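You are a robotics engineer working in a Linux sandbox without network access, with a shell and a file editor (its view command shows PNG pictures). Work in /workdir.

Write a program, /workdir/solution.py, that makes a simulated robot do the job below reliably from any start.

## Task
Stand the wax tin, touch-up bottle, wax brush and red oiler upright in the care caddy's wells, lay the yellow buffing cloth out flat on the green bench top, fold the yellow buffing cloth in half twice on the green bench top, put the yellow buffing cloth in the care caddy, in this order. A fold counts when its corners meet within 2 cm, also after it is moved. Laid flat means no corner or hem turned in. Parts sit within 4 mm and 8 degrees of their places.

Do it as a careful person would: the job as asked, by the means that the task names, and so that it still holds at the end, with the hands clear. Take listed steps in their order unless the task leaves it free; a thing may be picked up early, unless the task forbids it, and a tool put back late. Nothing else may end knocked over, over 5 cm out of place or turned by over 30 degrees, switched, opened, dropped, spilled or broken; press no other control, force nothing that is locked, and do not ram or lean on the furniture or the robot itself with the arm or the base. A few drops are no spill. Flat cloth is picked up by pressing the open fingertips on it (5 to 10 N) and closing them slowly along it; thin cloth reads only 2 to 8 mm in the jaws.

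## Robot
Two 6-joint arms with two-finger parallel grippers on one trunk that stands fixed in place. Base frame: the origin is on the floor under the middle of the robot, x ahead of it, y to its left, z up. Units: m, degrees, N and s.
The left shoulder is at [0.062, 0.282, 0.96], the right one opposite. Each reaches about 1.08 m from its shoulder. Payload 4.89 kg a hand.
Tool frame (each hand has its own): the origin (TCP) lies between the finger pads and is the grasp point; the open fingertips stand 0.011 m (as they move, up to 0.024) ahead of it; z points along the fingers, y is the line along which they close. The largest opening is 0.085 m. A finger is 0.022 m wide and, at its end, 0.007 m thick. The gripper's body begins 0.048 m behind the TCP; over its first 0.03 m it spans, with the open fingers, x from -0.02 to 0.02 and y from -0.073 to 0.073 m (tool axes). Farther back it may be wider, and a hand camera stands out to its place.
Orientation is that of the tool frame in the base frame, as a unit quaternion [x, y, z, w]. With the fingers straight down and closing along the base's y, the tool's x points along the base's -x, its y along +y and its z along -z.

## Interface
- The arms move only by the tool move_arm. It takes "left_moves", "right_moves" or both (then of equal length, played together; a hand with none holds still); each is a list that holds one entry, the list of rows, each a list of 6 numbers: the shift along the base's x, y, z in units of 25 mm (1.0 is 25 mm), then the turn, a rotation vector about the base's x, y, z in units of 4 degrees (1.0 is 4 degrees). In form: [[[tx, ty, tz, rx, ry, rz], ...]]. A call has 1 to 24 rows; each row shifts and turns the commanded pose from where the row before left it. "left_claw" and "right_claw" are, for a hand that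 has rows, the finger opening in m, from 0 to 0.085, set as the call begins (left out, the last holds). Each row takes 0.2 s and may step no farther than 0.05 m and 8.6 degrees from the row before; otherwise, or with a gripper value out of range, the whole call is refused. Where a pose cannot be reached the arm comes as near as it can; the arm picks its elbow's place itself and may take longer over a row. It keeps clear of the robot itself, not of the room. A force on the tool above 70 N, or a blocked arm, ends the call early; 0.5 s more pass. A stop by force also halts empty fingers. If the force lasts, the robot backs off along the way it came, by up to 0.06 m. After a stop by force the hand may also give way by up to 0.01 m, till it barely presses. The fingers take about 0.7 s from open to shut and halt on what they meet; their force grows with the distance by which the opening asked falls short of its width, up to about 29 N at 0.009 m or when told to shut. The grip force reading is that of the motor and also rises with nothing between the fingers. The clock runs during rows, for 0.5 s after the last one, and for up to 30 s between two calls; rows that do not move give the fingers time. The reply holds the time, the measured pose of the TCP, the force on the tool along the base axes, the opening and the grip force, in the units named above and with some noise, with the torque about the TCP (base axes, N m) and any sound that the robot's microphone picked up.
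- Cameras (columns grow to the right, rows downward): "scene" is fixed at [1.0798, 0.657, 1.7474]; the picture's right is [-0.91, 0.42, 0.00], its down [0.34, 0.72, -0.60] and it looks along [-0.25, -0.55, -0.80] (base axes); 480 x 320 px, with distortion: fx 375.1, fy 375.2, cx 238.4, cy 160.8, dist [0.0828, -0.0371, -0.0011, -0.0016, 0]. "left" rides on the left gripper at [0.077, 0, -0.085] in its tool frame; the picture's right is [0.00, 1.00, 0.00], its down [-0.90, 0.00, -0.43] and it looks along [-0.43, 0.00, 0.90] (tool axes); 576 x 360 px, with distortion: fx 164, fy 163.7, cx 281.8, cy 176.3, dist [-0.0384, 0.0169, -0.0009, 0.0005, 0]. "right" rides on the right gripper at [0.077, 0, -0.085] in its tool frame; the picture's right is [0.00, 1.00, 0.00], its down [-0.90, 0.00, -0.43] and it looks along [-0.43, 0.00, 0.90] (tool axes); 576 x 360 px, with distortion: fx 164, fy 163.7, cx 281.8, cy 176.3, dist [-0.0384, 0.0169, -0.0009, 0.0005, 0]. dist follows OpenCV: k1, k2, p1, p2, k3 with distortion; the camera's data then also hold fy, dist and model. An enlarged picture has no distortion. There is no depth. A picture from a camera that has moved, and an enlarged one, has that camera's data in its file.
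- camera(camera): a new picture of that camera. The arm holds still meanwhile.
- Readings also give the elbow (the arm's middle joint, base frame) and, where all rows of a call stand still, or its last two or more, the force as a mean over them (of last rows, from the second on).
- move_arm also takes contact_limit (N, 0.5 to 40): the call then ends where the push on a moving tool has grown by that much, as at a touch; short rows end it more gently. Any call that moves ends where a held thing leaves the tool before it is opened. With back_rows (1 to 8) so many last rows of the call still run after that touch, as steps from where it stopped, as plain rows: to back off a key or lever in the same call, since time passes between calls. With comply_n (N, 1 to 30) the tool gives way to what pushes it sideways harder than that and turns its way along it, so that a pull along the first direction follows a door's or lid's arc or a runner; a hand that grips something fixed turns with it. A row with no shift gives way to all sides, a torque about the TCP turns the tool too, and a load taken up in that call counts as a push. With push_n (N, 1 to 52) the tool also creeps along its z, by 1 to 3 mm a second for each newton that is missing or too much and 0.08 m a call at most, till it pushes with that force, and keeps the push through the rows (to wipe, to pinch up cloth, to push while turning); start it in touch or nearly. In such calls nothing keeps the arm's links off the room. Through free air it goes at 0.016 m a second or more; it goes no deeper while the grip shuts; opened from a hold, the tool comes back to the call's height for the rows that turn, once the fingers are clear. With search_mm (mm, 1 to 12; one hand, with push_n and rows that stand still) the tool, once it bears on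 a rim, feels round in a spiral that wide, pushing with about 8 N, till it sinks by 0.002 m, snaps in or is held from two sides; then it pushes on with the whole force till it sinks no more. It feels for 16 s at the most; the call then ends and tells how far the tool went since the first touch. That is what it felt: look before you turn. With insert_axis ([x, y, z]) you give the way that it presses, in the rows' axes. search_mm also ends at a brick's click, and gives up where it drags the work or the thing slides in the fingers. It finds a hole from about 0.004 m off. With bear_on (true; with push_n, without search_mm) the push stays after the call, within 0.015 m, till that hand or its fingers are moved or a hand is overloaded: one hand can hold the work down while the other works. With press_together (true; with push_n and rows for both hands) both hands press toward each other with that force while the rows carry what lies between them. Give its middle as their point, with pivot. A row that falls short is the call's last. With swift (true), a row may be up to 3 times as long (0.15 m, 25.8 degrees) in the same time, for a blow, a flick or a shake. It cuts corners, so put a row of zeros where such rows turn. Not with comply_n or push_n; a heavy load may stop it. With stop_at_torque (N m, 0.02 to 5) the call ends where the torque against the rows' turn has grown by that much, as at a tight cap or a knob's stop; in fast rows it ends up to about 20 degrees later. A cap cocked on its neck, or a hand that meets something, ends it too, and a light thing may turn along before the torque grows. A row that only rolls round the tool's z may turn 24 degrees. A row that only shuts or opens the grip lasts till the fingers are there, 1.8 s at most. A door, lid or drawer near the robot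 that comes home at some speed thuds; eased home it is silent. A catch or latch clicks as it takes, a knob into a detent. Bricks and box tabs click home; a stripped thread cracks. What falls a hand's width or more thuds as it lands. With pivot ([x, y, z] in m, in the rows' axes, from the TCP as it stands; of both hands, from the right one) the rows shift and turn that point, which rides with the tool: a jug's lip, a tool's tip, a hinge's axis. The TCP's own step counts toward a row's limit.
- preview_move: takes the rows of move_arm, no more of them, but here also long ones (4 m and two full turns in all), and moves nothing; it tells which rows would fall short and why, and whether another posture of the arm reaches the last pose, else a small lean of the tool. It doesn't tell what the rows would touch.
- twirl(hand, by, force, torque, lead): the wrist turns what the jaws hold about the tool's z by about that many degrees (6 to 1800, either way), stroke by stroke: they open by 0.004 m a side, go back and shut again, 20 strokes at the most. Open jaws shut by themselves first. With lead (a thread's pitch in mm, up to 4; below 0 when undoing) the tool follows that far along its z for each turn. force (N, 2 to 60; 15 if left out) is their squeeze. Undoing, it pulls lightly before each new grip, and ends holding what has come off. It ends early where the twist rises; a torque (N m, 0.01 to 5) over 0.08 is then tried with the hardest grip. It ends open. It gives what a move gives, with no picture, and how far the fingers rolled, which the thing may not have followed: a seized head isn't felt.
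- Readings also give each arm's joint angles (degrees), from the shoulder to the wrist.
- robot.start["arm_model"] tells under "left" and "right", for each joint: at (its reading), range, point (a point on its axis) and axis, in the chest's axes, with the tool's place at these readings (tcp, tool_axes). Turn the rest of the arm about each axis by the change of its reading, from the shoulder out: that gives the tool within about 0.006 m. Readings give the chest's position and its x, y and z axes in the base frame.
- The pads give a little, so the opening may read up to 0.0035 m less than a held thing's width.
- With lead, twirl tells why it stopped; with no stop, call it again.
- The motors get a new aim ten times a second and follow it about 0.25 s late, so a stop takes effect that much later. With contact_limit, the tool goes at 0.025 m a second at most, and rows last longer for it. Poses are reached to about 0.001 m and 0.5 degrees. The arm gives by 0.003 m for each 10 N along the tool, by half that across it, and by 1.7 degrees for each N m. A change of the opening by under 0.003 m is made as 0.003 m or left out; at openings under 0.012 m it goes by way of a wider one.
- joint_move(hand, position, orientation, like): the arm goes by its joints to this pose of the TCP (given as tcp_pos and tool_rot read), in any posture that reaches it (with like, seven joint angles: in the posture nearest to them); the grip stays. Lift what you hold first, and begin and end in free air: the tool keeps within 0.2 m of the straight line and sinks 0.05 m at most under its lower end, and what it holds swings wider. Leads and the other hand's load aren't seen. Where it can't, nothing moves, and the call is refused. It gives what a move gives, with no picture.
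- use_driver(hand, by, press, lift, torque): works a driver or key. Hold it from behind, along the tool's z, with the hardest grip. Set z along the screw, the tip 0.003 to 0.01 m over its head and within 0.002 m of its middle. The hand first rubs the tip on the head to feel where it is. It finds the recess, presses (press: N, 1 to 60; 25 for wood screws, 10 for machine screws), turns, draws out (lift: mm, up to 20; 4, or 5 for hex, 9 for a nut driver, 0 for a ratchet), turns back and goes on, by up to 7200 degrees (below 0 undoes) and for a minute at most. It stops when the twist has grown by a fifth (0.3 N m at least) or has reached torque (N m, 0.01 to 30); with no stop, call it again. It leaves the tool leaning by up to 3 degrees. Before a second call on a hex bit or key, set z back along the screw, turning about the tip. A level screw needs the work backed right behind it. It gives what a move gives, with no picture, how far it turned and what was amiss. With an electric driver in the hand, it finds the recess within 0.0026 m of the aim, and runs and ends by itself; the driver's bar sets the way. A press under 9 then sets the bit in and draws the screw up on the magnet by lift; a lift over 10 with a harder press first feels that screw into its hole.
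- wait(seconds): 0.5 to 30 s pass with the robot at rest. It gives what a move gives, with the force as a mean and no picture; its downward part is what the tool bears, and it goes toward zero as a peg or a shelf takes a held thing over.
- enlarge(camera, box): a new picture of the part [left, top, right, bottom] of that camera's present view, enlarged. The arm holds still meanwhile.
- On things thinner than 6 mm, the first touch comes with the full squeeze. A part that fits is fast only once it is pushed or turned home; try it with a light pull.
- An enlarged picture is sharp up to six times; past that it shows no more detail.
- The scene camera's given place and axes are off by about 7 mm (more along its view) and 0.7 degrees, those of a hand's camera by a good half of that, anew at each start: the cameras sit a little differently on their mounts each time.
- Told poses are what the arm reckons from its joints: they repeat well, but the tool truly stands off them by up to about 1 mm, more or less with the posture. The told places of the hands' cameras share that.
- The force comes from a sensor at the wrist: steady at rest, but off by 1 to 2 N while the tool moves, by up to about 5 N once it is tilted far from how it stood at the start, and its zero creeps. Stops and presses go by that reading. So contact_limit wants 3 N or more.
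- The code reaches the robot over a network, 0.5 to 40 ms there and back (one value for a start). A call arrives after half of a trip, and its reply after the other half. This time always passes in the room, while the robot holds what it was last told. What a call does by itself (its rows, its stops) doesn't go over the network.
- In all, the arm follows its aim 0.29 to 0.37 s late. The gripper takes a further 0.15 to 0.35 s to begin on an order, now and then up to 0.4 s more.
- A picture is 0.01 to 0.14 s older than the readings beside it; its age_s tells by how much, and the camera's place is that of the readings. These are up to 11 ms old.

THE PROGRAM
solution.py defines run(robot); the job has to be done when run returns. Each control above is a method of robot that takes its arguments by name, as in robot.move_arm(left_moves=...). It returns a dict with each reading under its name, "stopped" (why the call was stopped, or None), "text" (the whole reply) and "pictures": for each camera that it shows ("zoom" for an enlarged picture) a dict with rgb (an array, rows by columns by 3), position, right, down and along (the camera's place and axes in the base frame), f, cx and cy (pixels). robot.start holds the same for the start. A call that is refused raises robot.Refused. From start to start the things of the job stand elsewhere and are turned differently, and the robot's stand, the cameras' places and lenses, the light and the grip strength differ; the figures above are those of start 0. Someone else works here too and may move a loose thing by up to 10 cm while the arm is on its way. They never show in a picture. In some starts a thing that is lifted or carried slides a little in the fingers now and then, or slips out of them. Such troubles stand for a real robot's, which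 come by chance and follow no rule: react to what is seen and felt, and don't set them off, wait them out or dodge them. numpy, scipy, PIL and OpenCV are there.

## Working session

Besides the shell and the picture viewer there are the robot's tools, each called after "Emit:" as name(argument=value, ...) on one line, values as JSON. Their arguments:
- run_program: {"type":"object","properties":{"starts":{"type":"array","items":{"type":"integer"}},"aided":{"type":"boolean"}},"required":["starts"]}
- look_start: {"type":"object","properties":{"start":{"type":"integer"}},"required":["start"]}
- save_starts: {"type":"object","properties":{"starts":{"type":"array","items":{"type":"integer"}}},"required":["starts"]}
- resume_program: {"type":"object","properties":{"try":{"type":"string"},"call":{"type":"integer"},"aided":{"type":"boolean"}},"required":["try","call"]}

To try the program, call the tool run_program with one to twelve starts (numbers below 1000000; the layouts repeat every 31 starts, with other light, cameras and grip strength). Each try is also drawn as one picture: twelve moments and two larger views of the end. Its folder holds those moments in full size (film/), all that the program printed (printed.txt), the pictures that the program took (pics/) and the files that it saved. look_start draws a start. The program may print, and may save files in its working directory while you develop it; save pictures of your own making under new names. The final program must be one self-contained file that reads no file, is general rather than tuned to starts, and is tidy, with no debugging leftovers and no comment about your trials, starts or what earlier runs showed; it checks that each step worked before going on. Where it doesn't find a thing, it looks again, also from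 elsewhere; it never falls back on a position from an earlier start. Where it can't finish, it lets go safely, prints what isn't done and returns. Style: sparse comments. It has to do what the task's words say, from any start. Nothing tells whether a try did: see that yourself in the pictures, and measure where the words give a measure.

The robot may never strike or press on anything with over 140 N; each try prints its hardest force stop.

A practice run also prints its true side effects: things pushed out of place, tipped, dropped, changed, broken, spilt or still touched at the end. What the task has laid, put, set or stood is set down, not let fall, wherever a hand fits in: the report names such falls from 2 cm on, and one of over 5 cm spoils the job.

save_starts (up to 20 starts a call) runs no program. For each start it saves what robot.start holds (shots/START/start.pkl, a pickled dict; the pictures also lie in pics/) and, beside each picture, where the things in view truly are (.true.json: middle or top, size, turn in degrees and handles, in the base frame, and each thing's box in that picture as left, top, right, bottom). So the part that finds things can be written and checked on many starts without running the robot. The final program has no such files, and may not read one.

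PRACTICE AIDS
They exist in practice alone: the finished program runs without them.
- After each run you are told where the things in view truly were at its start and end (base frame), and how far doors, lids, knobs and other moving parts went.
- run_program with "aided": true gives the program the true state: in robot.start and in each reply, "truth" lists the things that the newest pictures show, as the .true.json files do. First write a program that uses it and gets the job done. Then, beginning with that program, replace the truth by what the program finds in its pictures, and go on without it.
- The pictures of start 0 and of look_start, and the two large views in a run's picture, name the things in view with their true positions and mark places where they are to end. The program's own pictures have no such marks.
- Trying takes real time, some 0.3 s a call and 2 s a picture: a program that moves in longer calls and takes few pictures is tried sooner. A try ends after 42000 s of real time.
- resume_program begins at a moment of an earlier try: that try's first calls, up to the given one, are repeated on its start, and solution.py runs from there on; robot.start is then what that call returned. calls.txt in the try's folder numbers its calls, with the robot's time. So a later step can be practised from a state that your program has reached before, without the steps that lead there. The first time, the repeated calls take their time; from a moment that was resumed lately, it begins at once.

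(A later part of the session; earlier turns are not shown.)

```bash
cd /workdir; cat src/i_fold.py src/z_run.py; cat src/b_arm.py | head -130
```

```text
# ---------------------------------------------------------------- folding and stowing

HALF = CLOTH / 2
SPLAY, SKEW, CARRY_LEAN = 8, 9, 42
SHELF_JAW, BITE, SIDE_INSET = .036, .026, .02
PADS = vec(0, .028, .12)  # where a hand camera shows the fingertips, in its own axes
OVER = .115  # how far off the tray's middle the cloth lands
CREEP = .003, .0055  # how far the top half draws back, across and lengthwise, as the cloth goes into the tray


def in_order(Q):
    """Corners from the near right one on, anticlockwise."""
    return np.roll(Q, -np.argmin(Q[:, 0] + Q[:, 1]), 0)


def true_up(rig):
    """Look at the flat cloth from two opposite sides and so find how the left camera is tilted on its mount."""
    looks = [survey(rig, yaw=yaw) for yaw in (90, -90)]
    if max(misfit(P, CLOTH, CLOTH) for _, P in looks) > 3:
        return
    pixels = [(view, view.px(quadrangle(P))) for view, P in looks]

    def mount(tilt):
        return np.r_[PADS - Rotation.from_rotvec((*tilt, 0)).apply(PADS), tilt, 0]

    def offset(tilt):
        a, b = [copy(view).corrected(mount(tilt)).on(uv, BENCH_Z + .002).mean(0) for view, uv in pixels]
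        return (a - b)[:2] * 1000

    tilt = least_squares(offset, (0, 0)).x
    note('   tilt', np.degrees(tilt).round(2), offset((0, 0)).round(1))  #DEV
    if norm(tilt) < np.radians(2.5):
        rig.mount['left'] += mount(tilt)


def check_fold(rig, width):
    """Judge by the outline of a fold whose corners lie at the front how well these meet."""
    P = survey(rig)[1]
    if misfit(P, HALF, width) > 1.7:
        raise Trouble('the fold has not come out square')
    Q = in_order(quadrangle(P))
    right, _, left, near = sides(Q)
    apart = np.hypot(2 * (max(left, right) - HALF), near - width)
    note('   gap %.0f' % (1000 * apart), (sides(Q) * 1000).round(), (bluntness(P, Q) * 1000).round())  #DEV
    if apart > .018 or abs(left - right) > .01 or bluntness(P, Q[::3]).max() > .012:
        raise Trouble('the corners of the fold do not meet')


def first_fold(rig, Q, jaw=.05):
    """Pinch both ends of the line that halves the cloth, lift it and lay it down with the halves trailing."""
    a, b, c, d = in_order(Q)
    middle, line = above(Q.mean(0), 0), (c + d - a - b) / 2
    poses = {hand: line_pose(rig, hand, middle + s * (line / 2 - .016 * unit(line)), line, jaw) for hand, s in SIDE.items()}
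    note('   fold', {h: (p[0][:2].round(2).tolist(), round(attitude(h, p)[0]), round(norm(attitude(h, p)[1]))) for h, p in poses.items()})  #DEV
    for hand, pose in poses.items():
        rig.reach(hand, shifted(pose, .09 * UP), jaw)
    if not press_and_close(rig, poses, jaw):
        raise Trouble('the fold line will not be pinched')
    edge, T = above((rig.world.front, max(caddy_left(rig.world) + .22, .08)), 0), turn(UP, 90 - azimuth(line))
    stops = [edge + (x, 0, z) for x, z in ((-.07, HALF + .025), (-.07, HALF - .05), (HALF + .03, .006))]
    paths = {hand: [(stop + T @ (p - middle), T @ R) for stop in stops] for hand, (p, R) in poses.items()}
    rig.move({hand: [shifted(poses[hand], (HALF + .025) * UP), path[0]] for hand, path in paths.items()}, .12, rest=3)
    show_cloth(rig)  #DEV
    need_hold(rig, *SIDE)
    rig.move({hand: path[1:] for hand, path in paths.items()}, .1)
    let_go(rig, *SIDE, jaw=.03)
    check_fold(rig, CLOTH)


def turn_strip(rig, Q):
    """Turn the folded strip end-on to the front edge, its closed side to the left and a little behind."""
    a, b, c, d = in_order(Q)
    start, slant = Q.mean(0), azimuth(c + d - a - b)
    goal = above((rig.world.front + HALF + .025, max(caddy_left(rig.world) + .14, .04)), 0)
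    stops = [(start + (goal - start) * (min(2 * t, 1), t * t, 0), slant + t * (180 - SKEW - slant)) for t in np.linspace(0, 1, 7)]
    slide(rig, {'left': [on_cloth(middle + .12 * heading(course), course - 180, 20, .03) for middle, course in stops],
                'right': [pointing('right', middle - .12 * heading(course), course - 180) for middle, course in stops]}, .03)


def level(hand, point, lean, jaw=0., yaw=0.):
    """Fingers closing up and down, pitched to point away from the robot, with the lower one's tip at a point."""
    R = turn(UP, yaw) @ turn(heading(-90), lean) @ tool(-90 * SIDE[hand], SPLAY)
    return point + jaw / 2 * SIDE[hand] * R[:, 1] - tip(jaw) * R[:, 2], R


def make_shelf(rig, hand, y):
    """Hold the lower finger against the front edge, flush with the bench and as level as the arm allows."""
    edge = above((rig.world.front - .004, y), -.002)
    lean = next((lean for lean in range(84, 50, -2) if reachable(hand, level(hand, edge, lean, SHELF_JAW), slack=-2)), 50)
    edge -= .012 * np.cos(np.radians(lean)) * UP
    rig.reach(hand, level(hand, edge + (-.06, .08 * SIDE[hand], .15), 30, SHELF_JAW), SHELF_JAW)
    rig.move({hand: [level(hand, edge + (-.05, .03 * SIDE[hand], .03), lean - 6, SHELF_JAW),
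                     level(hand, edge + (-.012, 0, 0), lean, SHELF_JAW)]})
    rig.move({hand: [level(hand, edge, lean, SHELF_JAW)]}, touch=4)


def grip_faces(rig, hand):
    show_cloth(rig)  #DEV
    rig.still({hand: 0}, 3)
    note('   level grip', rig.width(hand))  #DEV
    need_hold(rig, hand)


def arches(rig):
    """Whether the cloth has stubbed on the right hand's lower finger, which shows as a dark hollow over it."""
    point = rig.tips('right') + rig.width('right') / 2 * rig.pose('right')[1][:, 1]
    view = rig.picture('right', cube(rig.tips('right') + (0, .04, -.02), .06, .1, .04))
    keep(view, tag='level')  #DEV
    hollow, lit = [sample(view.tints(), view.px(point + grid(*axes)))[..., 2] for axes in (
        (span(.012, .002) - .006, [-.012], span(.005, .001) + .0155), (span(.03, .01) + .07, span(.02, .01) + .03, [.006]))]
    note('   hollow %.2f' % (hollow < np.percentile(lit, 85) - .5).mean())  #DEV
    return (hollow < np.percentile(lit, 85) - .5).mean() > .4


def feed(rig, spot, handle):
    """Slide the cloth onto the right hand's lower finger till a spot of it is at the tip, and grip."""
    make_shelf(rig, 'right', spot[1])
    path = [on_cloth(handle + (x, 0, 0), 0, 0, .05) for x in (0, rig.world.front - .005 - spot[0])]
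    slide(rig, {'left': path}, .05)
    if arches(rig):
        slide(rig, {'left': path[::-1]}, .05)
        raise Trouble('the cloth has caught on the finger')
    grip_faces(rig, 'right')


def second_fold(rig, Q):
    """Take the strip's near end by its faces, lay the strip out and bring that end back over it."""
    a, b, _, d = in_order(Q)
    across, lengthwise, apart = unit(d - a), unit(b - a), HALF - 2 * SIDE_INSET
    spot = a + SIDE_INSET * across + BITE * lengthwise
    note('   skew %.1f' % (90 - azimuth(across)))  #DEV
    feed(rig, spot, (a + d) / 2 + .075 * lengthwise)
    pull = (spot - Q.mean(0)) * apart * max(across[0], 0) / (Q.mean(0) - spot)[0]
    make_shelf(rig, 'left', (spot + apart * across + pull)[1])
    rig.move({'right': [shifted(rig.pose('right'), pull)]}, .03)
    grip_faces(rig, 'left')

    def lead(right, along, stops, speed):
        yaw = azimuth(along) - azimuth(across)
        rig.move({hand: [level(hand, right + (hand == 'left') * apart * along + (x, 0, z), lean, yaw=yaw) for x, z, lean in stops]
                  for hand in SIDE}, speed, rest=1)
        show_cloth(rig)  #DEV
        need_hold(rig, *SIDE)

    right = above((rig.world.front, spot[1]), 0)
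    lead(right, heading(90), ((-.01, .05, 58), (.05, .22, 30), (.05, .34, 25), (-.04, .34, 25)), .15)
    lead(right, heading(90), ((-.04, .26, 25), (.28, .1, 30), (.19, .125, 30)), .13)
    near = {hand: closer_look(rig, hand, Corner(right + (.02, apart / 2 + s * HALF / 2, 0), heading(-45 * s)), .045).point
            for hand, s in SIDE.items()}
    along = unit(near['left'] - near['right'])
    goal = above(near['right'] + (SIDE_INSET - CREEP[0]) * along + (BITE - CREEP[1]) * cross(along, UP), 0)
    lead(goal, along, ((.07, .075, 45), (0, .018, 58)), .08)
    rig.still(dict.fromkeys(SIDE, .02), 3)
    rig.move({hand: [shifted(rig.pose(hand), vec(*by)) for by in ((-.04, 0, .01), (-.04, 0, .08))] for hand in SIDE}, .1)
    check_fold(rig, HALF)


def turn_stack(rig, Q):
    """Turn the folded cloth till its own four corners, the near right ones, point at the front edge."""
    stack, middle = in_order(Q)[0], Q.mean(0)
    twist = wrap(180 + SPLAY - azimuth(stack - middle))
    goal = above((rig.world.front + norm(stack - middle) + .005, max(middle[1], caddy_left(rig.world) + .13)), 0)
    slide(rig, {'left': [on_cloth(middle, -twist, 0, .07), on_cloth(goal, 0, 0, .07)]}, .07)


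def tray_path(rig, start):
    """The best way from a pose to trail the hanging cloth into the tray and draw back, and the wall it then lies over.

    The fingers stay leant to the same side throughout, so that the cloth's weight keeps its layers together.
    Its open side lands over a wall (not that by the wells), where the loose corner hangs free and cannot tuck under.
    """
    middle = tray_middle(rig.world)
    half = HALF / np.sqrt(2)
    hang = 2 * half - .035
    options = [(abs(askew) - lean + abs(wrap(yaw - 180)) / 4 - 1000 * out, wall, out, yaw, lean)
               for wall, out in zip(rig.world.caddy[2] + vec(0, 90, 180, 270), (OVER, 0, OVER, OVER))
               for askew in range(-20, 21, 4) for yaw in [wall + 45 + askew] for lean in range(CARRY_LEAN, 23, -6)]
    for _, wall, out, yaw, lean in sorted(options):
        end = middle + (hang - half - .002) * heading(yaw) + out * heading(yaw - 45) + .014 * UP
        stops = [(hang - .02, hang + .08), (hang - .02, hang + .02), (hang - .065, hang - .04), (hang - .1, .09),
                 (.05, .06), (0, .005), (-.02, .035), (-.02, .1)]
        path = [(end - back * heading(yaw) + height * UP - tip(0) * R[:, 2], R)
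                for back, height in stops for R in [tool(yaw - 90, lean - 7 * (back < .1), yaw + 180)]]
        if (reachable('right', path[1], 12) and rig.world.clearance(arm_balls('right', path[-3], .03)) > .002
                and not rig.fault(rig.track({'right': path}, .24, {'right': start}), {'right': .03})):
            note('   tray way %.0f (%.0f) lean %d' % (wrap(yaw - rig.world.caddy[2]), yaw, lean))  #DEV
            return path, wall
    raise Trouble('the right hand cannot bring the cloth into the caddy')


def draw_in(rig, P, wall):
    """Press the fingertips on the cloth beside its spine and slide it to the middle of the tray."""
    a, b = [P[np.argmin(P @ heading(wall + s))] for s in (45, -45)]
    twist = np.clip(wrap(azimuth(b - a) - wall - 90, 180), -20, 20)
    inset = np.clip(TRAY_HALF - .03 - ((a + b) / 2 - tray_middle(rig.world)) @ heading(wall), .01, .035)
    here = (a + b) / 2 + inset * heading(wall + twist)
    there = tray_middle(rig.world) - (HALF / 2 + .004 - inset) * heading(wall)
    options = [(lean + abs(wrap(yaw - wall, 180)) / 4, lean, yaw)
               for lean in range(0, 50, 3) for yaw in radial('right', here) + span(90, 15)]
    note('   spine', (rig.world.caddy_local(np.array([a, b])) * 1000 - (0, 1000 * TRAY_ROW)).round().tolist(), 'twist %.0f' % twist)  #DEV
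    for _, lean, yaw in sorted(options):
        path = [shifted(on_cloth(point, yaw + t, lean, .03), (FLOOR_Z - BENCH_Z) * UP) for point, t in ((here, twist), (there, 0))]
        if all(reachable('right', pose) and reachable('right', shifted(pose, .07 * UP))
               and rig.world.clearance(arm_balls('right', pose, .03)) > .003 for pose in path):
            note('   draw in lean %d yaw %.0f' % (lean, wrap(yaw - wall, 180)))  #DEV
            return slide(rig, {'right': path}, .03)
    raise Trouble('the right hand cannot draw the cloth into the tray')


def stow(rig, Q):
    """Take the cloth's four corners by their faces, trail it into the tray and draw it to the middle."""
    stack = Q[np.argmin(Q[:, 0])]
    spot = stack + (.035, .004, 0)
    feed(rig, spot, (stack + 3 * Q.mean(0)) / 4)
    rig.park('left')
    rig.move({'right': [level('right', above((rig.world.front + x, spot[1]), z), lean) for x, z, lean in
                        ((0, .04, 80), (.03, .14, 50), (.08, .28, CARRY_LEAN))]}, .12)
    show_cloth(rig)  #DEV
    path, wall = tray_path(rig, rig.pose('right'))
    need_hold(rig, 'right')
    rig.move({'right': path[:2]}, .15, rest=3)
    need_hold(rig, 'right')
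    rig.move({'right': path[2:-2]}, .1)
    show_cloth(rig)  #DEV
    rig.still({'right': .03}, 4)
    rig.move({'right': path[-2:]}, .1, skip=['caddy'])
    for _ in range(3):
        P = outline(survey(rig, tray_middle(rig.world) + .03 * heading(wall), .2, 'right')[0], .012, 9)
        note('   in tray %.0f misfit %.1f' % (1000 * rig.world.tray_distance(P).max(), misfit(P, HALF, HALF)))  #DEV
        if rig.world.tray_distance(P).max() < -.006:
            break
        draw_in(rig, P, wall)


def check_stowed(rig):
    view = survey(rig, tray_middle(rig.world), .2, 'right')[0]
    P = outline(view, .012, 9)
    if rig.world.tray_distance(P).max() > .005 or misfit(P, HALF, HALF) > 3:
        raise Trouble('the cloth does not lie folded in the tray')
    lengths = sides(quadrangle(P))
    if max(layer_gap(view, P), *abs(lengths[:2] - lengths[2:])) > .0165:
        raise Trouble('the corners of the fold have come apart')


# ---------------------------------------------------------------- the job

# each step with the rectangle that the cloth has to show before it
CLOTH_STEPS = ((first_fold, CLOTH, CLOTH), (turn_strip, HALF, CLOTH), (second_fold, HALF, CLOTH),
               (turn_stack, HALF, HALF), (stow, HALF, HALF))


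def fill_wells(rig):
    find_items(rig.world, look_over(rig))
    for name in ITEMS:
        stand_in_well(rig, name)
    del rig.world.posts['cloth']


def cloth_step(rig, step, short, long):
    """Do a step if the cloth has the right shape, and again if a mishap has left it as it lay."""
    before = None
    for _ in range(3):
        P = survey(rig)[1]
        if before is not None and P[:, 0].min() < rig.world.front + .003:
            slide(rig, {'left': [on_cloth(P.mean(0) + (x, 0, 0), 0, 10, .07) for x in (.02, .08)]}, .07)
            P = survey(rig)[1]
        note('STEP', step.__name__, rig.n)  #DEV
        if misfit(P, short, long) > 1.7 or before is not None and bluntness(P - P.mean(0), before - before.mean(0)).max() > .04:
            raise Trouble('the cloth does not lie as it should')
        before = quadrangle(P)
        try:
            return step(rig, before)
        except Trouble as trouble:
            note('TROUBLE', trouble)  #DEV
            give_up_hold(rig)
    raise Trouble('the cloth cannot be folded and stowed')


def fold_and_stow(rig):
    """Whenever the cloth comes out wrong, begin again by spreading it."""
    for attempt in range(6):
        try:
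            if attempt and not within_left_reach(rig):
                fetch(rig)
            spread(rig)
            note('FLAT', rig.n)  #DEV
            true_up(rig)
            for step, short, long in CLOTH_STEPS:
                if step is turn_stack:
                    look_over(rig)
                cloth_step(rig, step, short, long)
            check_stowed(rig)
            note('STOWED', rig.n)  #DEV
            return
        except Trouble as trouble:
            note('TROUBLE', trouble)  #DEV
            last = trouble
            give_up_hold(rig)
    raise last


def within_left_reach(rig):
    with suppress(Trouble):
        P = survey(rig)[1]
        return rig.world.caddy_distance(P).min() > 0 and P[:, 1].mean() > -.08
    return False


def run(robot):
    rig = Rig(robot)
    try:
        for hand in SIDE:
            rig.calibrate(hand)
        fill_wells(rig)
        note('ITEMS DONE', rig.n, rig.now['time_s'])  #DEV
        fold_and_stow(rig)
    except Trouble as trouble:
        missing = [name for name in ITEMS if name not in rig.world.seated]
        print(f'Stopped because {trouble}. Not done:', *[f'standing the {name} in its well;' for name in missing],
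              'folding the cloth and putting it in the caddy.')
    for hand in SIDE:
        with suppress(Trouble):
            rig.park(hand)


# ---------------------------------------------------------------- arm model

JOINT_RANGE = vec([-164, 164], [-89, 106], [0, 158], [-60, 267], [16, 164], [-170, 170])


def shoulder(hand):
    return vec(0.06, SIDE[hand] * 0.42, 0.96)


def tip(opening):
    """How far the fingertips stand ahead of the TCP."""
    return np.sqrt(0.057 ** 2 - (opening / 2 - 0.006) ** 2) - 0.033


def cross(a, b):
    return vec(a[1] * b[2] - a[2] * b[1], a[2] * b[0] - a[0] * b[2], a[0] * b[1] - a[1] * b[0])


def joints(hand, pose):
    """Joint angles of the elbow-up posture, the left arm mirrored; None if out of reach."""
    p, R = pose
    mirror = vec(1, -SIDE[hand], 1)
    z, x = R[:, 2] * mirror, R[:, 0] * mirror
    wrist = (p - shoulder(hand)) * mirror - 0.2421 * z
    radius = np.hypot(wrist[0], wrist[1])
    if radius < 0.15:
        return None
    q1 = azimuth(wrist) - np.degrees(np.arcsin(0.134 / radius))
    out, across = heading(q1), heading(q1 + 90)
    link = unit(cross(z, across))
    u, h = (wrist - 0.1 * link) @ out, (wrist - 0.1 * link)[2]
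    c = (u * u + h * h - 0.425 ** 2 - 0.392 ** 2) / (2 * 0.425 * 0.392)
    if abs(c) > 1:
        return None
    q3 = np.arccos(c)
    q2 = np.arctan2(u, h) - np.arctan2(0.392 * np.sin(q3), 0.425 + 0.392 * c)
    q4 = q2 + q3 + np.arctan2(link[2], link @ out)
    q5 = np.arccos(np.clip(z @ across, -1, 1))
    q6 = np.arctan2(cross(x, link) @ z, -link @ x)
    return np.r_[q1, np.degrees([q2, q3, q4, q5, q6])]


def reachable(hand, pose, bend=16., slack=0.):
    q = joints(hand, pose)
    return q is not None and q[2] > bend and bool(
        np.all((q > JOINT_RANGE[:, 0] - slack) & (q < JOINT_RANGE[:, 1] + slack)))


def radial(hand, p):
    """The heading of the arm's plane when the hand is over p."""
    d = (p - shoulder(hand))[:2]
    return azimuth(d) + SIDE[hand] * np.degrees(np.arcsin(0.134 / max(norm(d), 0.2)))


def attitude(hand, pose):
    """Yaw, unwrapped to the wrist's range, and the lean as a level vector."""
    p, R = pose
    lean, toward = angle(R[:, 2], -UP), azimuth(R[:, 2])
    yaw = azimuth(turn(heading(toward - 90), -lean) @ R[:, 1]) - 90
    middle = radial(hand, p - 0.2421 * R[:, 2])
    return middle + wrap(yaw - middle), lean * heading(toward)


def blend(hand, a, b, steps):
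    """Poses from a to b: the fingertips go straight and the wrist never winds past its end."""
    (yaw0, lean0), (yaw1, lean1) = attitude(hand, a), attitude(hand, b)
    start, end = a[0] + .02 * a[1][:, 2], b[0] + .02 * b[1][:, 2]
    upright = norm(a[1][2] - b[1][2]) < .03
    poses = []
    for t in np.arange(1, steps + 1) / steps:
        if upright:
            lean = turn(UP, t * (yaw1 - yaw0)) @ ((1 - t) * lean0 + t * turn(UP, yaw0 - yaw1) @ lean1)
        else:
            lean = (1 - t) * lean0 + t * lean1
        R = tool(yaw0 + t * (yaw1 - yaw0), norm(lean), azimuth(lean))
        poses.append((start + t * (end - start) - .02 * R[:, 2], R))
    return poses


def shifted(pose, by):
    return pose[0] + by, pose[1]


def pointing(hand, point, yaw, least=0):
    """The least leant pose that brings the shut fingertips to a point."""
    for lean in range(least, 80, 2):
        R = tool(yaw, lean, radial(hand, point))
        pose = point - tip(0) * R[:, 2], R
        if reachable(hand, pose, 24):
            return pose
    raise Trouble(f'the {hand} hand cannot reach {point.round(2)}')


def hand_balls(opening):
    """Balls (x, y, z, radius) that cover the gripper, its camera and the wrist, in tool axes."""
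    y, z = opening / 2, tip(opening)
    balls = [(0, 0, -.075, .03), (0, 0, -.12, .04), (0, 0, -.18, .04), (0, 0, -.25, .05),
             (.082, 0, -.096, .021), (-.042, 0, -.097, .026)]
    for s in (-1, 1):
        balls += [(0, s * (.035 + y * .6), -.045, .016), (0, s * .058, -.07, .018)]
        for x in (-1, 1):
            balls += [(x * .0075, s * (y + .0035), z - .0035, .0035), (x * .008, s * (y + .022), z - .053, .011)]
            balls += [(x * .004, s * (y + .007), z - back, .008) for back in (.013, .025, .037)]
    return np.array(balls)


def arm_balls(hand, pose, opening):
    balls = hand_balls(opening)
    balls[:, :3] = pose[0] + balls[:, :3] @ pose[1].T
    q = joints(hand, pose)
    if q is None:
        return balls
    out, across = heading(-SIDE[hand] * q[0]), heading(-SIDE[hand] * (q[0] + 90))
    upper, fore = np.radians([q[1], q[1] + q[2]])
    elbow = shoulder(hand) + .425 * (np.sin(upper) * out + np.cos(upper) * UP)
    wrist = elbow + .392 * (np.sin(fore) * out + np.cos(fore) * UP)
    links = [(*(elbow + k * (wrist - elbow)), .045) for k in (.2, .4, .6, .8)]
    links += [(*(wrist + k * across), .048) for k in (-.02, .06, .14)]
    return np.vstack([balls, links, (*elbow, .07)])


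def gap(a, b):
    return (norm(a[:, None, :3] - b[:, :3]) - a[:, 3:] - b[:, 3]).min()
```

```bash
cd /workdir; cat src/d_rig.py src/g_clothsee.py
```

```text
# ---------------------------------------------------------------- the room and the robot

BENCH_SIZE = (.65, 1.04)
CADDY_HALF = vec(.112, .15)
WELL_ROW, TRAY_ROW, TRAY_HALF = .11, -.038, .106
Item = namedtuple('Item', 'radius height well bore grips')
ITEMS = {
    'wax tin': Item(.028, .041, -.0747, .029, (.025,)),
    'touch-up bottle': Item(.018, .086, -.0075, .019, (.030, .042)),
    'wax brush': Item(.013, .083, .0451, .0142, (.027, .044)),
    'red oiler': Item(.011, .084, .0911, .012, (.027, .036)),
}


def in_caddy(caddy, u, w, z):
    return vec(caddy[0], caddy[1], z) + u * heading(caddy[2]) + w * heading(caddy[2] + 90)


class World:
    """What is known of the bench, the caddy (x, y, yaw) and the things that stand about."""

    def __init__(self):
        self.front, self.back, self.right, self.left = .5, 1.2, -.6, .6
        self.caddy = None
        self.feet, self.axes, self.posts, self.seated = {}, {}, {}, set()
        self.surveys = 0

    def raster(self, step, heights):
        return grid(np.arange(self.front, self.back, step), np.arange(self.right, self.left + .04, step), heights)

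    def place(self, name, foot, axis=UP):
        radius, height = ITEMS[name][:2]
        self.feet[name], self.axes[name] = foot, axis
        self.posts[name] = [(x, y, radius, z + radius * norm(axis[:2]))
                            for x, y, z in foot + np.linspace(0, height, 5)[:, None] * axis]

    def place_caddy(self, caddy):
        self.caddy = caddy
        for name in self.seated:
            self.place(name, well(self, name))

    def caddy_local(self, points):
        return (points - in_caddy(self.caddy, 0, 0, 0)) @ heading(self.caddy[2] + vec(0, 90)).T

    def caddy_distance(self, points):
        return (np.abs(self.caddy_local(points)) - CADDY_HALF).max(-1)

    def tray_distance(self, points):
        return np.abs(self.caddy_local(points) - (0, TRAY_ROW)).max(-1) - TRAY_HALF

    def standing(self, skip=()):
        """Rows of x, y, radius and top for all that stands about."""
        return np.array([(9, 9, 0, 0)] + [post for name, posts in self.posts.items() if name not in skip for post in posts])

    def clearance(self, balls, skip=()):
        """Least distance of the balls from the room; fingertips may touch the bench."""
        P, r = balls[:, :3], balls[:, 3]
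        finger = r < .01

        def solid(sideways, top):
            over = P[:, 2] - top
            return np.where((sideways > 0) & (over > 0), np.hypot(sideways, over), np.maximum(sideways, over))

        beside = self.front - P[:, 0]
        distances = [P[:, 1] - self.right + .02, self.back - P[:, 0], solid(beside, BENCH_Z - .02 * finger),
                     solid(np.maximum(beside, self.left + .07 - P[:, 1]), BENCH_Z + .07)]
        if self.caddy is not None and 'caddy' not in skip:
            distances.append(solid(np.maximum(self.caddy_distance(P), -self.tray_distance(P)), RIM_Z - .008 * finger))
        posts = self.standing(skip)
        distances.append(solid(norm(P[:, :2] - posts[:, None, :2]) - posts[:, 2:3], posts[:, 3:]).min(0))
        return (np.array(distances) - r).min()


def well(world, name):
    return in_caddy(world.caddy, ITEMS[name].well, WELL_ROW, FLOOR_Z)


def tray_middle(world):
    return in_caddy(world.caddy, 0, TRAY_ROW, FLOOR_Z)


def distance_to_posts(world, points, name):
    posts = world.standing([name])
    return (norm(points[..., None, :2] - posts[:, :2]) - posts[:, 2]).min(-1)


class Rig:
    """The robot, with every path checked before it is run and every arrival after."""

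    def __init__(self, robot):
        self.robot, self.now = robot, robot.start
        self.world = World()
        self.mount = {name: np.zeros(6) for name in ('scene', 'left', 'right')}
        self.green = dict.fromkeys(self.mount, 0.)
        self.lens = robot.start['pictures']

    def call(self, control, **arguments):
        try:
            reply = getattr(self.robot, control)(**arguments)
        except self.robot.Refused as refusal:
            raise Trouble(f'{control} was refused: {refusal}')
        if 'left_tcp_pos' in reply:
            self.now = reply
        trace(self, control, reply)  #DEV
        return reply

    def pose(self, hand):
        return np.array(self.now[hand + '_tcp_pos']), Rotation.from_quat(self.now[hand + '_tool_rot']).as_matrix()

    def width(self, hand):
        return self.now[hand + '_grip_width']

    def tips(self, hand):
        p, R = self.pose(hand)
        return p + tip(self.width(hand)) * R[:, 2]

    def yaw(self, hand):
        return attitude(hand, self.pose(hand))[0]

    def room(self, hand, pose):
        """How far an open hand at a pose, and its arm, would be from the other arm."""
        other = OTHER[hand]
        return gap(arm_balls(hand, pose, .07), arm_balls(other, self.pose(other), self.width(other)))

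    def track(self, paths, speed, starts=None):
        """Cut the legs of the hands' paths into rows that the robot accepts."""
        track = {hand: [starts[hand] if starts else self.pose(hand)] for hand in paths}
        for leg in range(max(map(len, paths.values()))):
            goals = {hand: path[min(leg, len(path) - 1)] for hand, path in paths.items()}
            steps = 1
            while True:
                poses = {hand: [track[hand][-1]] + blend(hand, track[hand][-1], goals[hand], steps) for hand in paths}
                rows = np.vstack([self.rows(p) for p in poses.values()])
                excess = max(norm(rows[:, :3]).max() * .125 / speed, norm(rows[:, 3:]).max() / 2.1)
                if excess <= 1 and (steps > 1 or excess < .9):
                    break
                steps = max(steps + 1, int(steps * excess))
            for hand in paths:
                track[hand] += poses[hand][1:]
        return track

    @staticmethod
    def rows(poses):
        return np.array([np.r_[(q - p) / .025, Rotation.from_matrix(Q @ R.T).as_rotvec(degrees=True) / 4]
                         for (p, R), (q, Q) in zip(poses, poses[1:])])

    def fault(self, track, claw=None, skip=()):
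        """Why a track must not be run, or None. It may start closer to things than it may come."""
        opening = {hand: max(self.width(hand), (claw or {}).get(hand, 0)) for hand in SIDE}
        balls = {hand: arm_balls(hand, self.pose(hand), opening[hand]) for hand in SIDE}
        least_gap = min(.012, gap(*balls.values()) - .003)
        least = {hand: min(.001, self.world.clearance(balls[hand], skip) - .002) for hand in track}
        for poses in list(zip(*track.values()))[1:]:
            for hand, pose in zip(track, poses):
                if not reachable(hand, pose, 4, 4):
                    return f'the {hand} hand would leave its reach at {pose[0].round(2)}'
                balls[hand] = arm_balls(hand, pose, opening[hand])
                if self.world.clearance(balls[hand], skip) < least[hand]:
                    return f'the {hand} arm would touch something at {pose[0].round(2)}'
            if gap(*balls.values()) < least_gap:
                return f'the arms would meet at {poses[0][0].round(2)}'

    def move(self, paths, speed=.24, claw=None, rest=0, skip=(), touch=None, **options):
        """Run paths (lists of poses). With touch, stop at that force and tell whether it came."""
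        track = self.track(paths, speed)
        fault = self.fault(track, claw, skip)
        if fault:
            raise Trouble(fault)
        rows = {hand: self.rows(poses).tolist() + [[0.] * 6] * rest for hand, poses in track.items()}
        options.update({hand + '_claw': min(float(opening), .085) for hand, opening in (claw or {}).items()})
        if touch:
            options['contact_limit'] = touch
        for first in range(0, len(next(iter(rows.values()))), 24):
            moves = {hand + '_moves': [rows[hand][first:first + 24]] for hand in rows}
            stopped = self.call('move_arm', **moves, **options)['stopped']
            if stopped and touch and 'left the tool' not in stopped and 'passed its limit' not in stopped:
                return True
            if stopped:
                raise Trouble(stopped)
            for hand, poses in track.items():
                p, R = poses[min(first + 24, len(poses) - 1)]
                if norm(self.pose(hand)[0] - p) > .012 or np.trace(self.pose(hand)[1] @ R.T) < 2.99:
                    raise Trouble(f'the {hand} hand did not arrive')
        return False

    def reach(self, hand, pose, opening):
        """Bring an empty hand to a pose, by a detour if the other arm is in the way."""
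        away = unit((pose[0] - self.pose(OTHER[hand])[0]) * (1, 1, 0))
        home = unit((shoulder(hand) - pose[0]) * (1, 1, 0))
        paths = [[pose]] + [[shifted(pose, far * way + .03 * UP), pose]
                            for far in (.1, .2, .3) for way in (unit(away + home), away, home)]
        claw = {hand: opening}
        path = next((path for path in paths if not self.fault(self.track({hand: path}, .24), claw)), paths[0])
        self.move({hand: path}, claw=claw)

    def still(self, claw, rows=2, **options):
        """Set the fingers while the hands stay where they are."""
        for hand, opening in claw.items():
            options.update({hand + '_moves': [[[0.] * 6] * rows], hand + '_claw': min(float(opening), .085)})
        return self.call('move_arm', **options)

    def rise(self, hands, height, **options):
        """Draw the fingertips straight up to a height over the bench."""
        paths = {}
        for hand in hands:
            goal = above(self.tips(hand), height)
            if goal[2] > self.tips(hand)[2] + .004:
                pose = shifted(self.pose(hand), goal - self.tips(hand))
                paths[hand] = [pose if reachable(hand, pose, 9, 2) else pointing(hand, goal, self.yaw(hand))]
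        if paths:
            self.move(paths, **options)

    def picture(self, camera, points=None):
        """A picture of the whole view, or enlarged to the given points."""
        if points is None:
            return View(self.call('camera', camera=camera)['pictures'][camera], self.green[camera]).corrected(self.mount[camera])
        whole = View(self.lens[camera])
        if camera != 'scene':
            p, R = self.pose(camera)
            whole.pos, whole.axes = p + R @ (.077, 0, -.085), vec((0, 1, 0), (-.903, 0, -.43), (-.43, 0, .903)) @ R.T
        uv = whole.corrected(self.mount[camera]).px(points)
        low = np.clip(np.floor(uv.min(0)), 0, whole.size - 24)
        high = np.clip(np.ceil(uv.max(0)), low + 24, whole.size)
        reply = self.call('enlarge', camera=camera, box=[int(n) for n in (*low, *high)])
        return View(reply['pictures']['zoom'], self.green[camera]).corrected(self.mount[camera])

    def calibrate(self, hand):
        """Fit the camera's mount from three places, lest something behind the pads mislead it."""
        errors = []
        for _ in range(3):
            self.move({hand: [shifted(self.pose(hand), vec(0, .015, .01))]})
            p, R = self.pose(hand)
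            view = self.picture(hand, p + cube(vec(0, 0, -.006), .026, .062, .02) @ R.T)
            errors.append(mount_error(view, (p, R), min(self.width(hand), .085)))
        self.mount[hand] = np.median(errors, 0)
        note('mount', hand, (np.array(errors) * 1000).round(1)[:, [0, 1, 2, 5]].tolist())  #DEV

    def give_way(self, hand):
        """Draw a hand aside if it is close to the other arm."""
        if self.room(hand, self.pose(hand)) < .02:
            poses = [shifted(self.pose(hand), .05 * heading(course) + .02 * UP) for course in range(0, 360, 30)]
            free = [pose for pose in poses if not self.fault(self.track({hand: [pose]}, .1))]
            if free:
                self.move({hand: [max(free, key=lambda pose: self.room(hand, pose))]}, .1)

    def park(self, *hands):
        self.give_way(hands[0])
        self.rise(hands, .14)
        for hand in hands:
            pose = pointing(hand, vec(.47, .56, 1.02) if hand == 'left' else vec(.52, -.36, 1.02), 0)
            if norm(self.pose(hand)[0] - pose[0]) > .01 or self.width(hand) < .08:
                self.reach(hand, pose, .085)


# ---------------------------------------------------------------- seeing the cloth

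CLOTH = 0.336
Corner = namedtuple('Corner', 'point inward angle flaw', defaults=(90, 0))


def yellow_contour(view, bridge=3):
    """The largest yellow patch, with gaps of so many pixels closed."""
    red, blue, _ = view.tints().transpose(2, 0, 1)
    mask = ((red > .22) & (blue < -.27)).astype(np.uint8)
    mask = cv2.morphologyEx(mask, cv2.MORPH_CLOSE, np.ones((bridge, bridge), np.uint8))
    contours = cv2.findContours(mask, cv2.RETR_EXTERNAL, cv2.CHAIN_APPROX_NONE)[0]
    contour = max(contours, key=cv2.contourArea, default=None)
    if contour is None or cv2.contourArea(contour) < 150:
        raise Trouble('the cloth is not in view')
    return contour[:, 0].astype(float)


def outline(view, height=.002, bridge=3):
    """The cloth's outline on the bench, anticlockwise, a point every millimetre."""
    P = view.on(yellow_contour(view, bridge), BENCH_Z + height)
    P = gaussian_filter1d(P, 1., axis=0, mode='wrap')
    if cv2.contourArea(P[:, :2].astype(np.float32), True) < 0:
        P = P[::-1]
    P = np.vstack([P, P[:1]])
    along = np.r_[0, np.cumsum(norm(np.diff(P, axis=0)))]
    return np.stack([np.interp(np.arange(0, along[-1], .001), along, P[:, i]) for i in range(3)], -1)


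def area(P):
    return cv2.contourArea(P[:, :2].astype(np.float32))


def fit_line(points):
    """Middle, direction (first point to last) and scatter."""
    middle = points.mean(0)
    _, spread, axes = np.linalg.svd(points - middle, full_matrices=False)
    return middle, axes[0] * np.sign(axes[0] @ (points[-1] - points[0])), spread[1] / np.sqrt(len(points))


def meet(p, d, q, e):
    return p + d * cross(q - p, e)[2] / (cross(d, e)[2] + 1e-9)


def corners_of(view, P):
    """Pointed places of an outline, those most like a flat corner of the cloth first."""
    ahead, behind = np.roll(P, -16, 0) - P, np.roll(P, 16, 0) - P
    bend = np.where(np.cross(ahead, behind)[:, 2] > 0, angle(ahead, behind), 180)
    tints = view.tints()
    found = []
    for i in np.flatnonzero((bend == minimum_filter1d(bend, 25, mode='wrap')) & (bend < 145)):
        (p, d, rough_a), (q, e, rough_b) = [fit_line(P[(i + s * np.arange(5, 30)) % len(P)]) for s in (1, -1)]
        opening, inward = angle(d, e), unit(unit(p - P[i]) + unit(q - P[i]))
        near = P[(i + np.arange(-8, 9)) % len(P)]
        point = near[np.argmin(near @ inward)]
        around = point + .01 * heading(azimuth(-inward) + span(90, 30))
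        if (sample(tints, view.px(around))[:, 1] > -.2).mean() < .8:
            continue
        inside = point + np.vstack([r * heading(azimuth(inward) + span(30, 10)) for r in (.012, .02, .028, .036)])
        blunt = min(norm(near - meet(p, d, q, e)).min(), .02)
        flaw = (max(blunt - .0015, 0) / .002 + max(rough_a + rough_b - .0005, 0) / .001 + max(opening - 97, 0) / 12
                + max(78 - opening, 0) / 20 + sample(tints, view.px(inside))[:, 2].std() / .12)
        found.append(Corner(point, inward, opening, flaw))
    return sorted(found, key=lambda c: c.flaw)


def quadrangle(P):
    """The four corners, anticlockwise, of the straight sides that fit an outline best."""
    a = np.argmax(norm(P - P.mean(0)))
    P = np.roll(P, -a, 0)
    c = np.argmax(norm(P - P[0]))
    offset = np.cross(P[c] - P[0], P - P[0])[:, 2]
    ends = [0, np.argmin(offset), c, np.argmax(offset), len(P)]
    if min(np.diff(ends)) < 40:
        return None
    lines = [fit_line(P[i + (j - i) // 8:j - (j - i) // 8])[:2] for i, j in zip(ends, ends[1:])]
    return np.array([meet(*lines[i - 1], *lines[i]) for i in range(4)])


def sides(Q):
    return norm(np.roll(Q, -1, 0) - Q)


def bluntness(P, Q):
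    """How far the outline stays from each corner of its quadrangle."""
    return norm(P - Q[:, None]).min(1)


def misfit(P, short, long):
    """How far an outline is from a rectangle; up to 1 it is one. Folds make rounder corners than hems."""
    Q = quadrangle(P)
    if Q is None:
        return 99.
    errors = min((np.roll(sides(Q), k) - (short, long, short, long) for k in (0, 1)), key=norm)
    skew = abs(norm(Q[0] - Q[2]) - norm(Q[1] - Q[3]))
    note('   shape', (sides(Q) * 1000).round(), 'blunt %.0f skew %.0f area %.3f' % (bluntness(P, Q).max() * 1000, skew * 1000, area(P) / CLOTH ** 2))  #DEV
    return max(bluntness(P, Q).max() / (.008 if short == CLOTH else .014), abs(errors).max() / .009, skew / .03,
               abs(area(P) - area(Q)) / .002)


def layer_gap(view, P):
    """How far short of the outline's corners the top layer ends; what shows from under it is darker."""
    Q = quadrangle(P)
    core = cv2.fillPoly(np.zeros(view.size[::-1], np.uint8), [view.px(P + .004 * unit(P.mean(0) - P)).astype(np.int32)], 1)
    grey = np.where(core, view.logs()[..., :2].mean(2), np.float32(np.nan))
    depths = np.arange(.004, .04, .0005)
    depth, slant, way = np.split(grid(depths, span(.2, .02), np.arange(.02, .065, .001)), 3, -1)
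    gaps = []
    for k, order in product(range(4), (1, -1)):
        along, across = unit(Q[[k - 1, k - 3][::order]] - Q[k])
        inner, outer = [sample(grey, view.px(Q[k] + way * along + (depth + slant * way + off) * across), np.nan)
                        for off in (.0015, -.0015)]
        steps = np.clip(np.nan_to_num(inner - outer), -.15, .15).mean(2).max(1)
        gaps.append(depths[steps.argmax()] * (steps.max() > .029))
    note('   layers', (np.array(gaps) * 1000).round().tolist())  #DEV
    return norm(np.reshape(gaps, (4, 2))).max()
```

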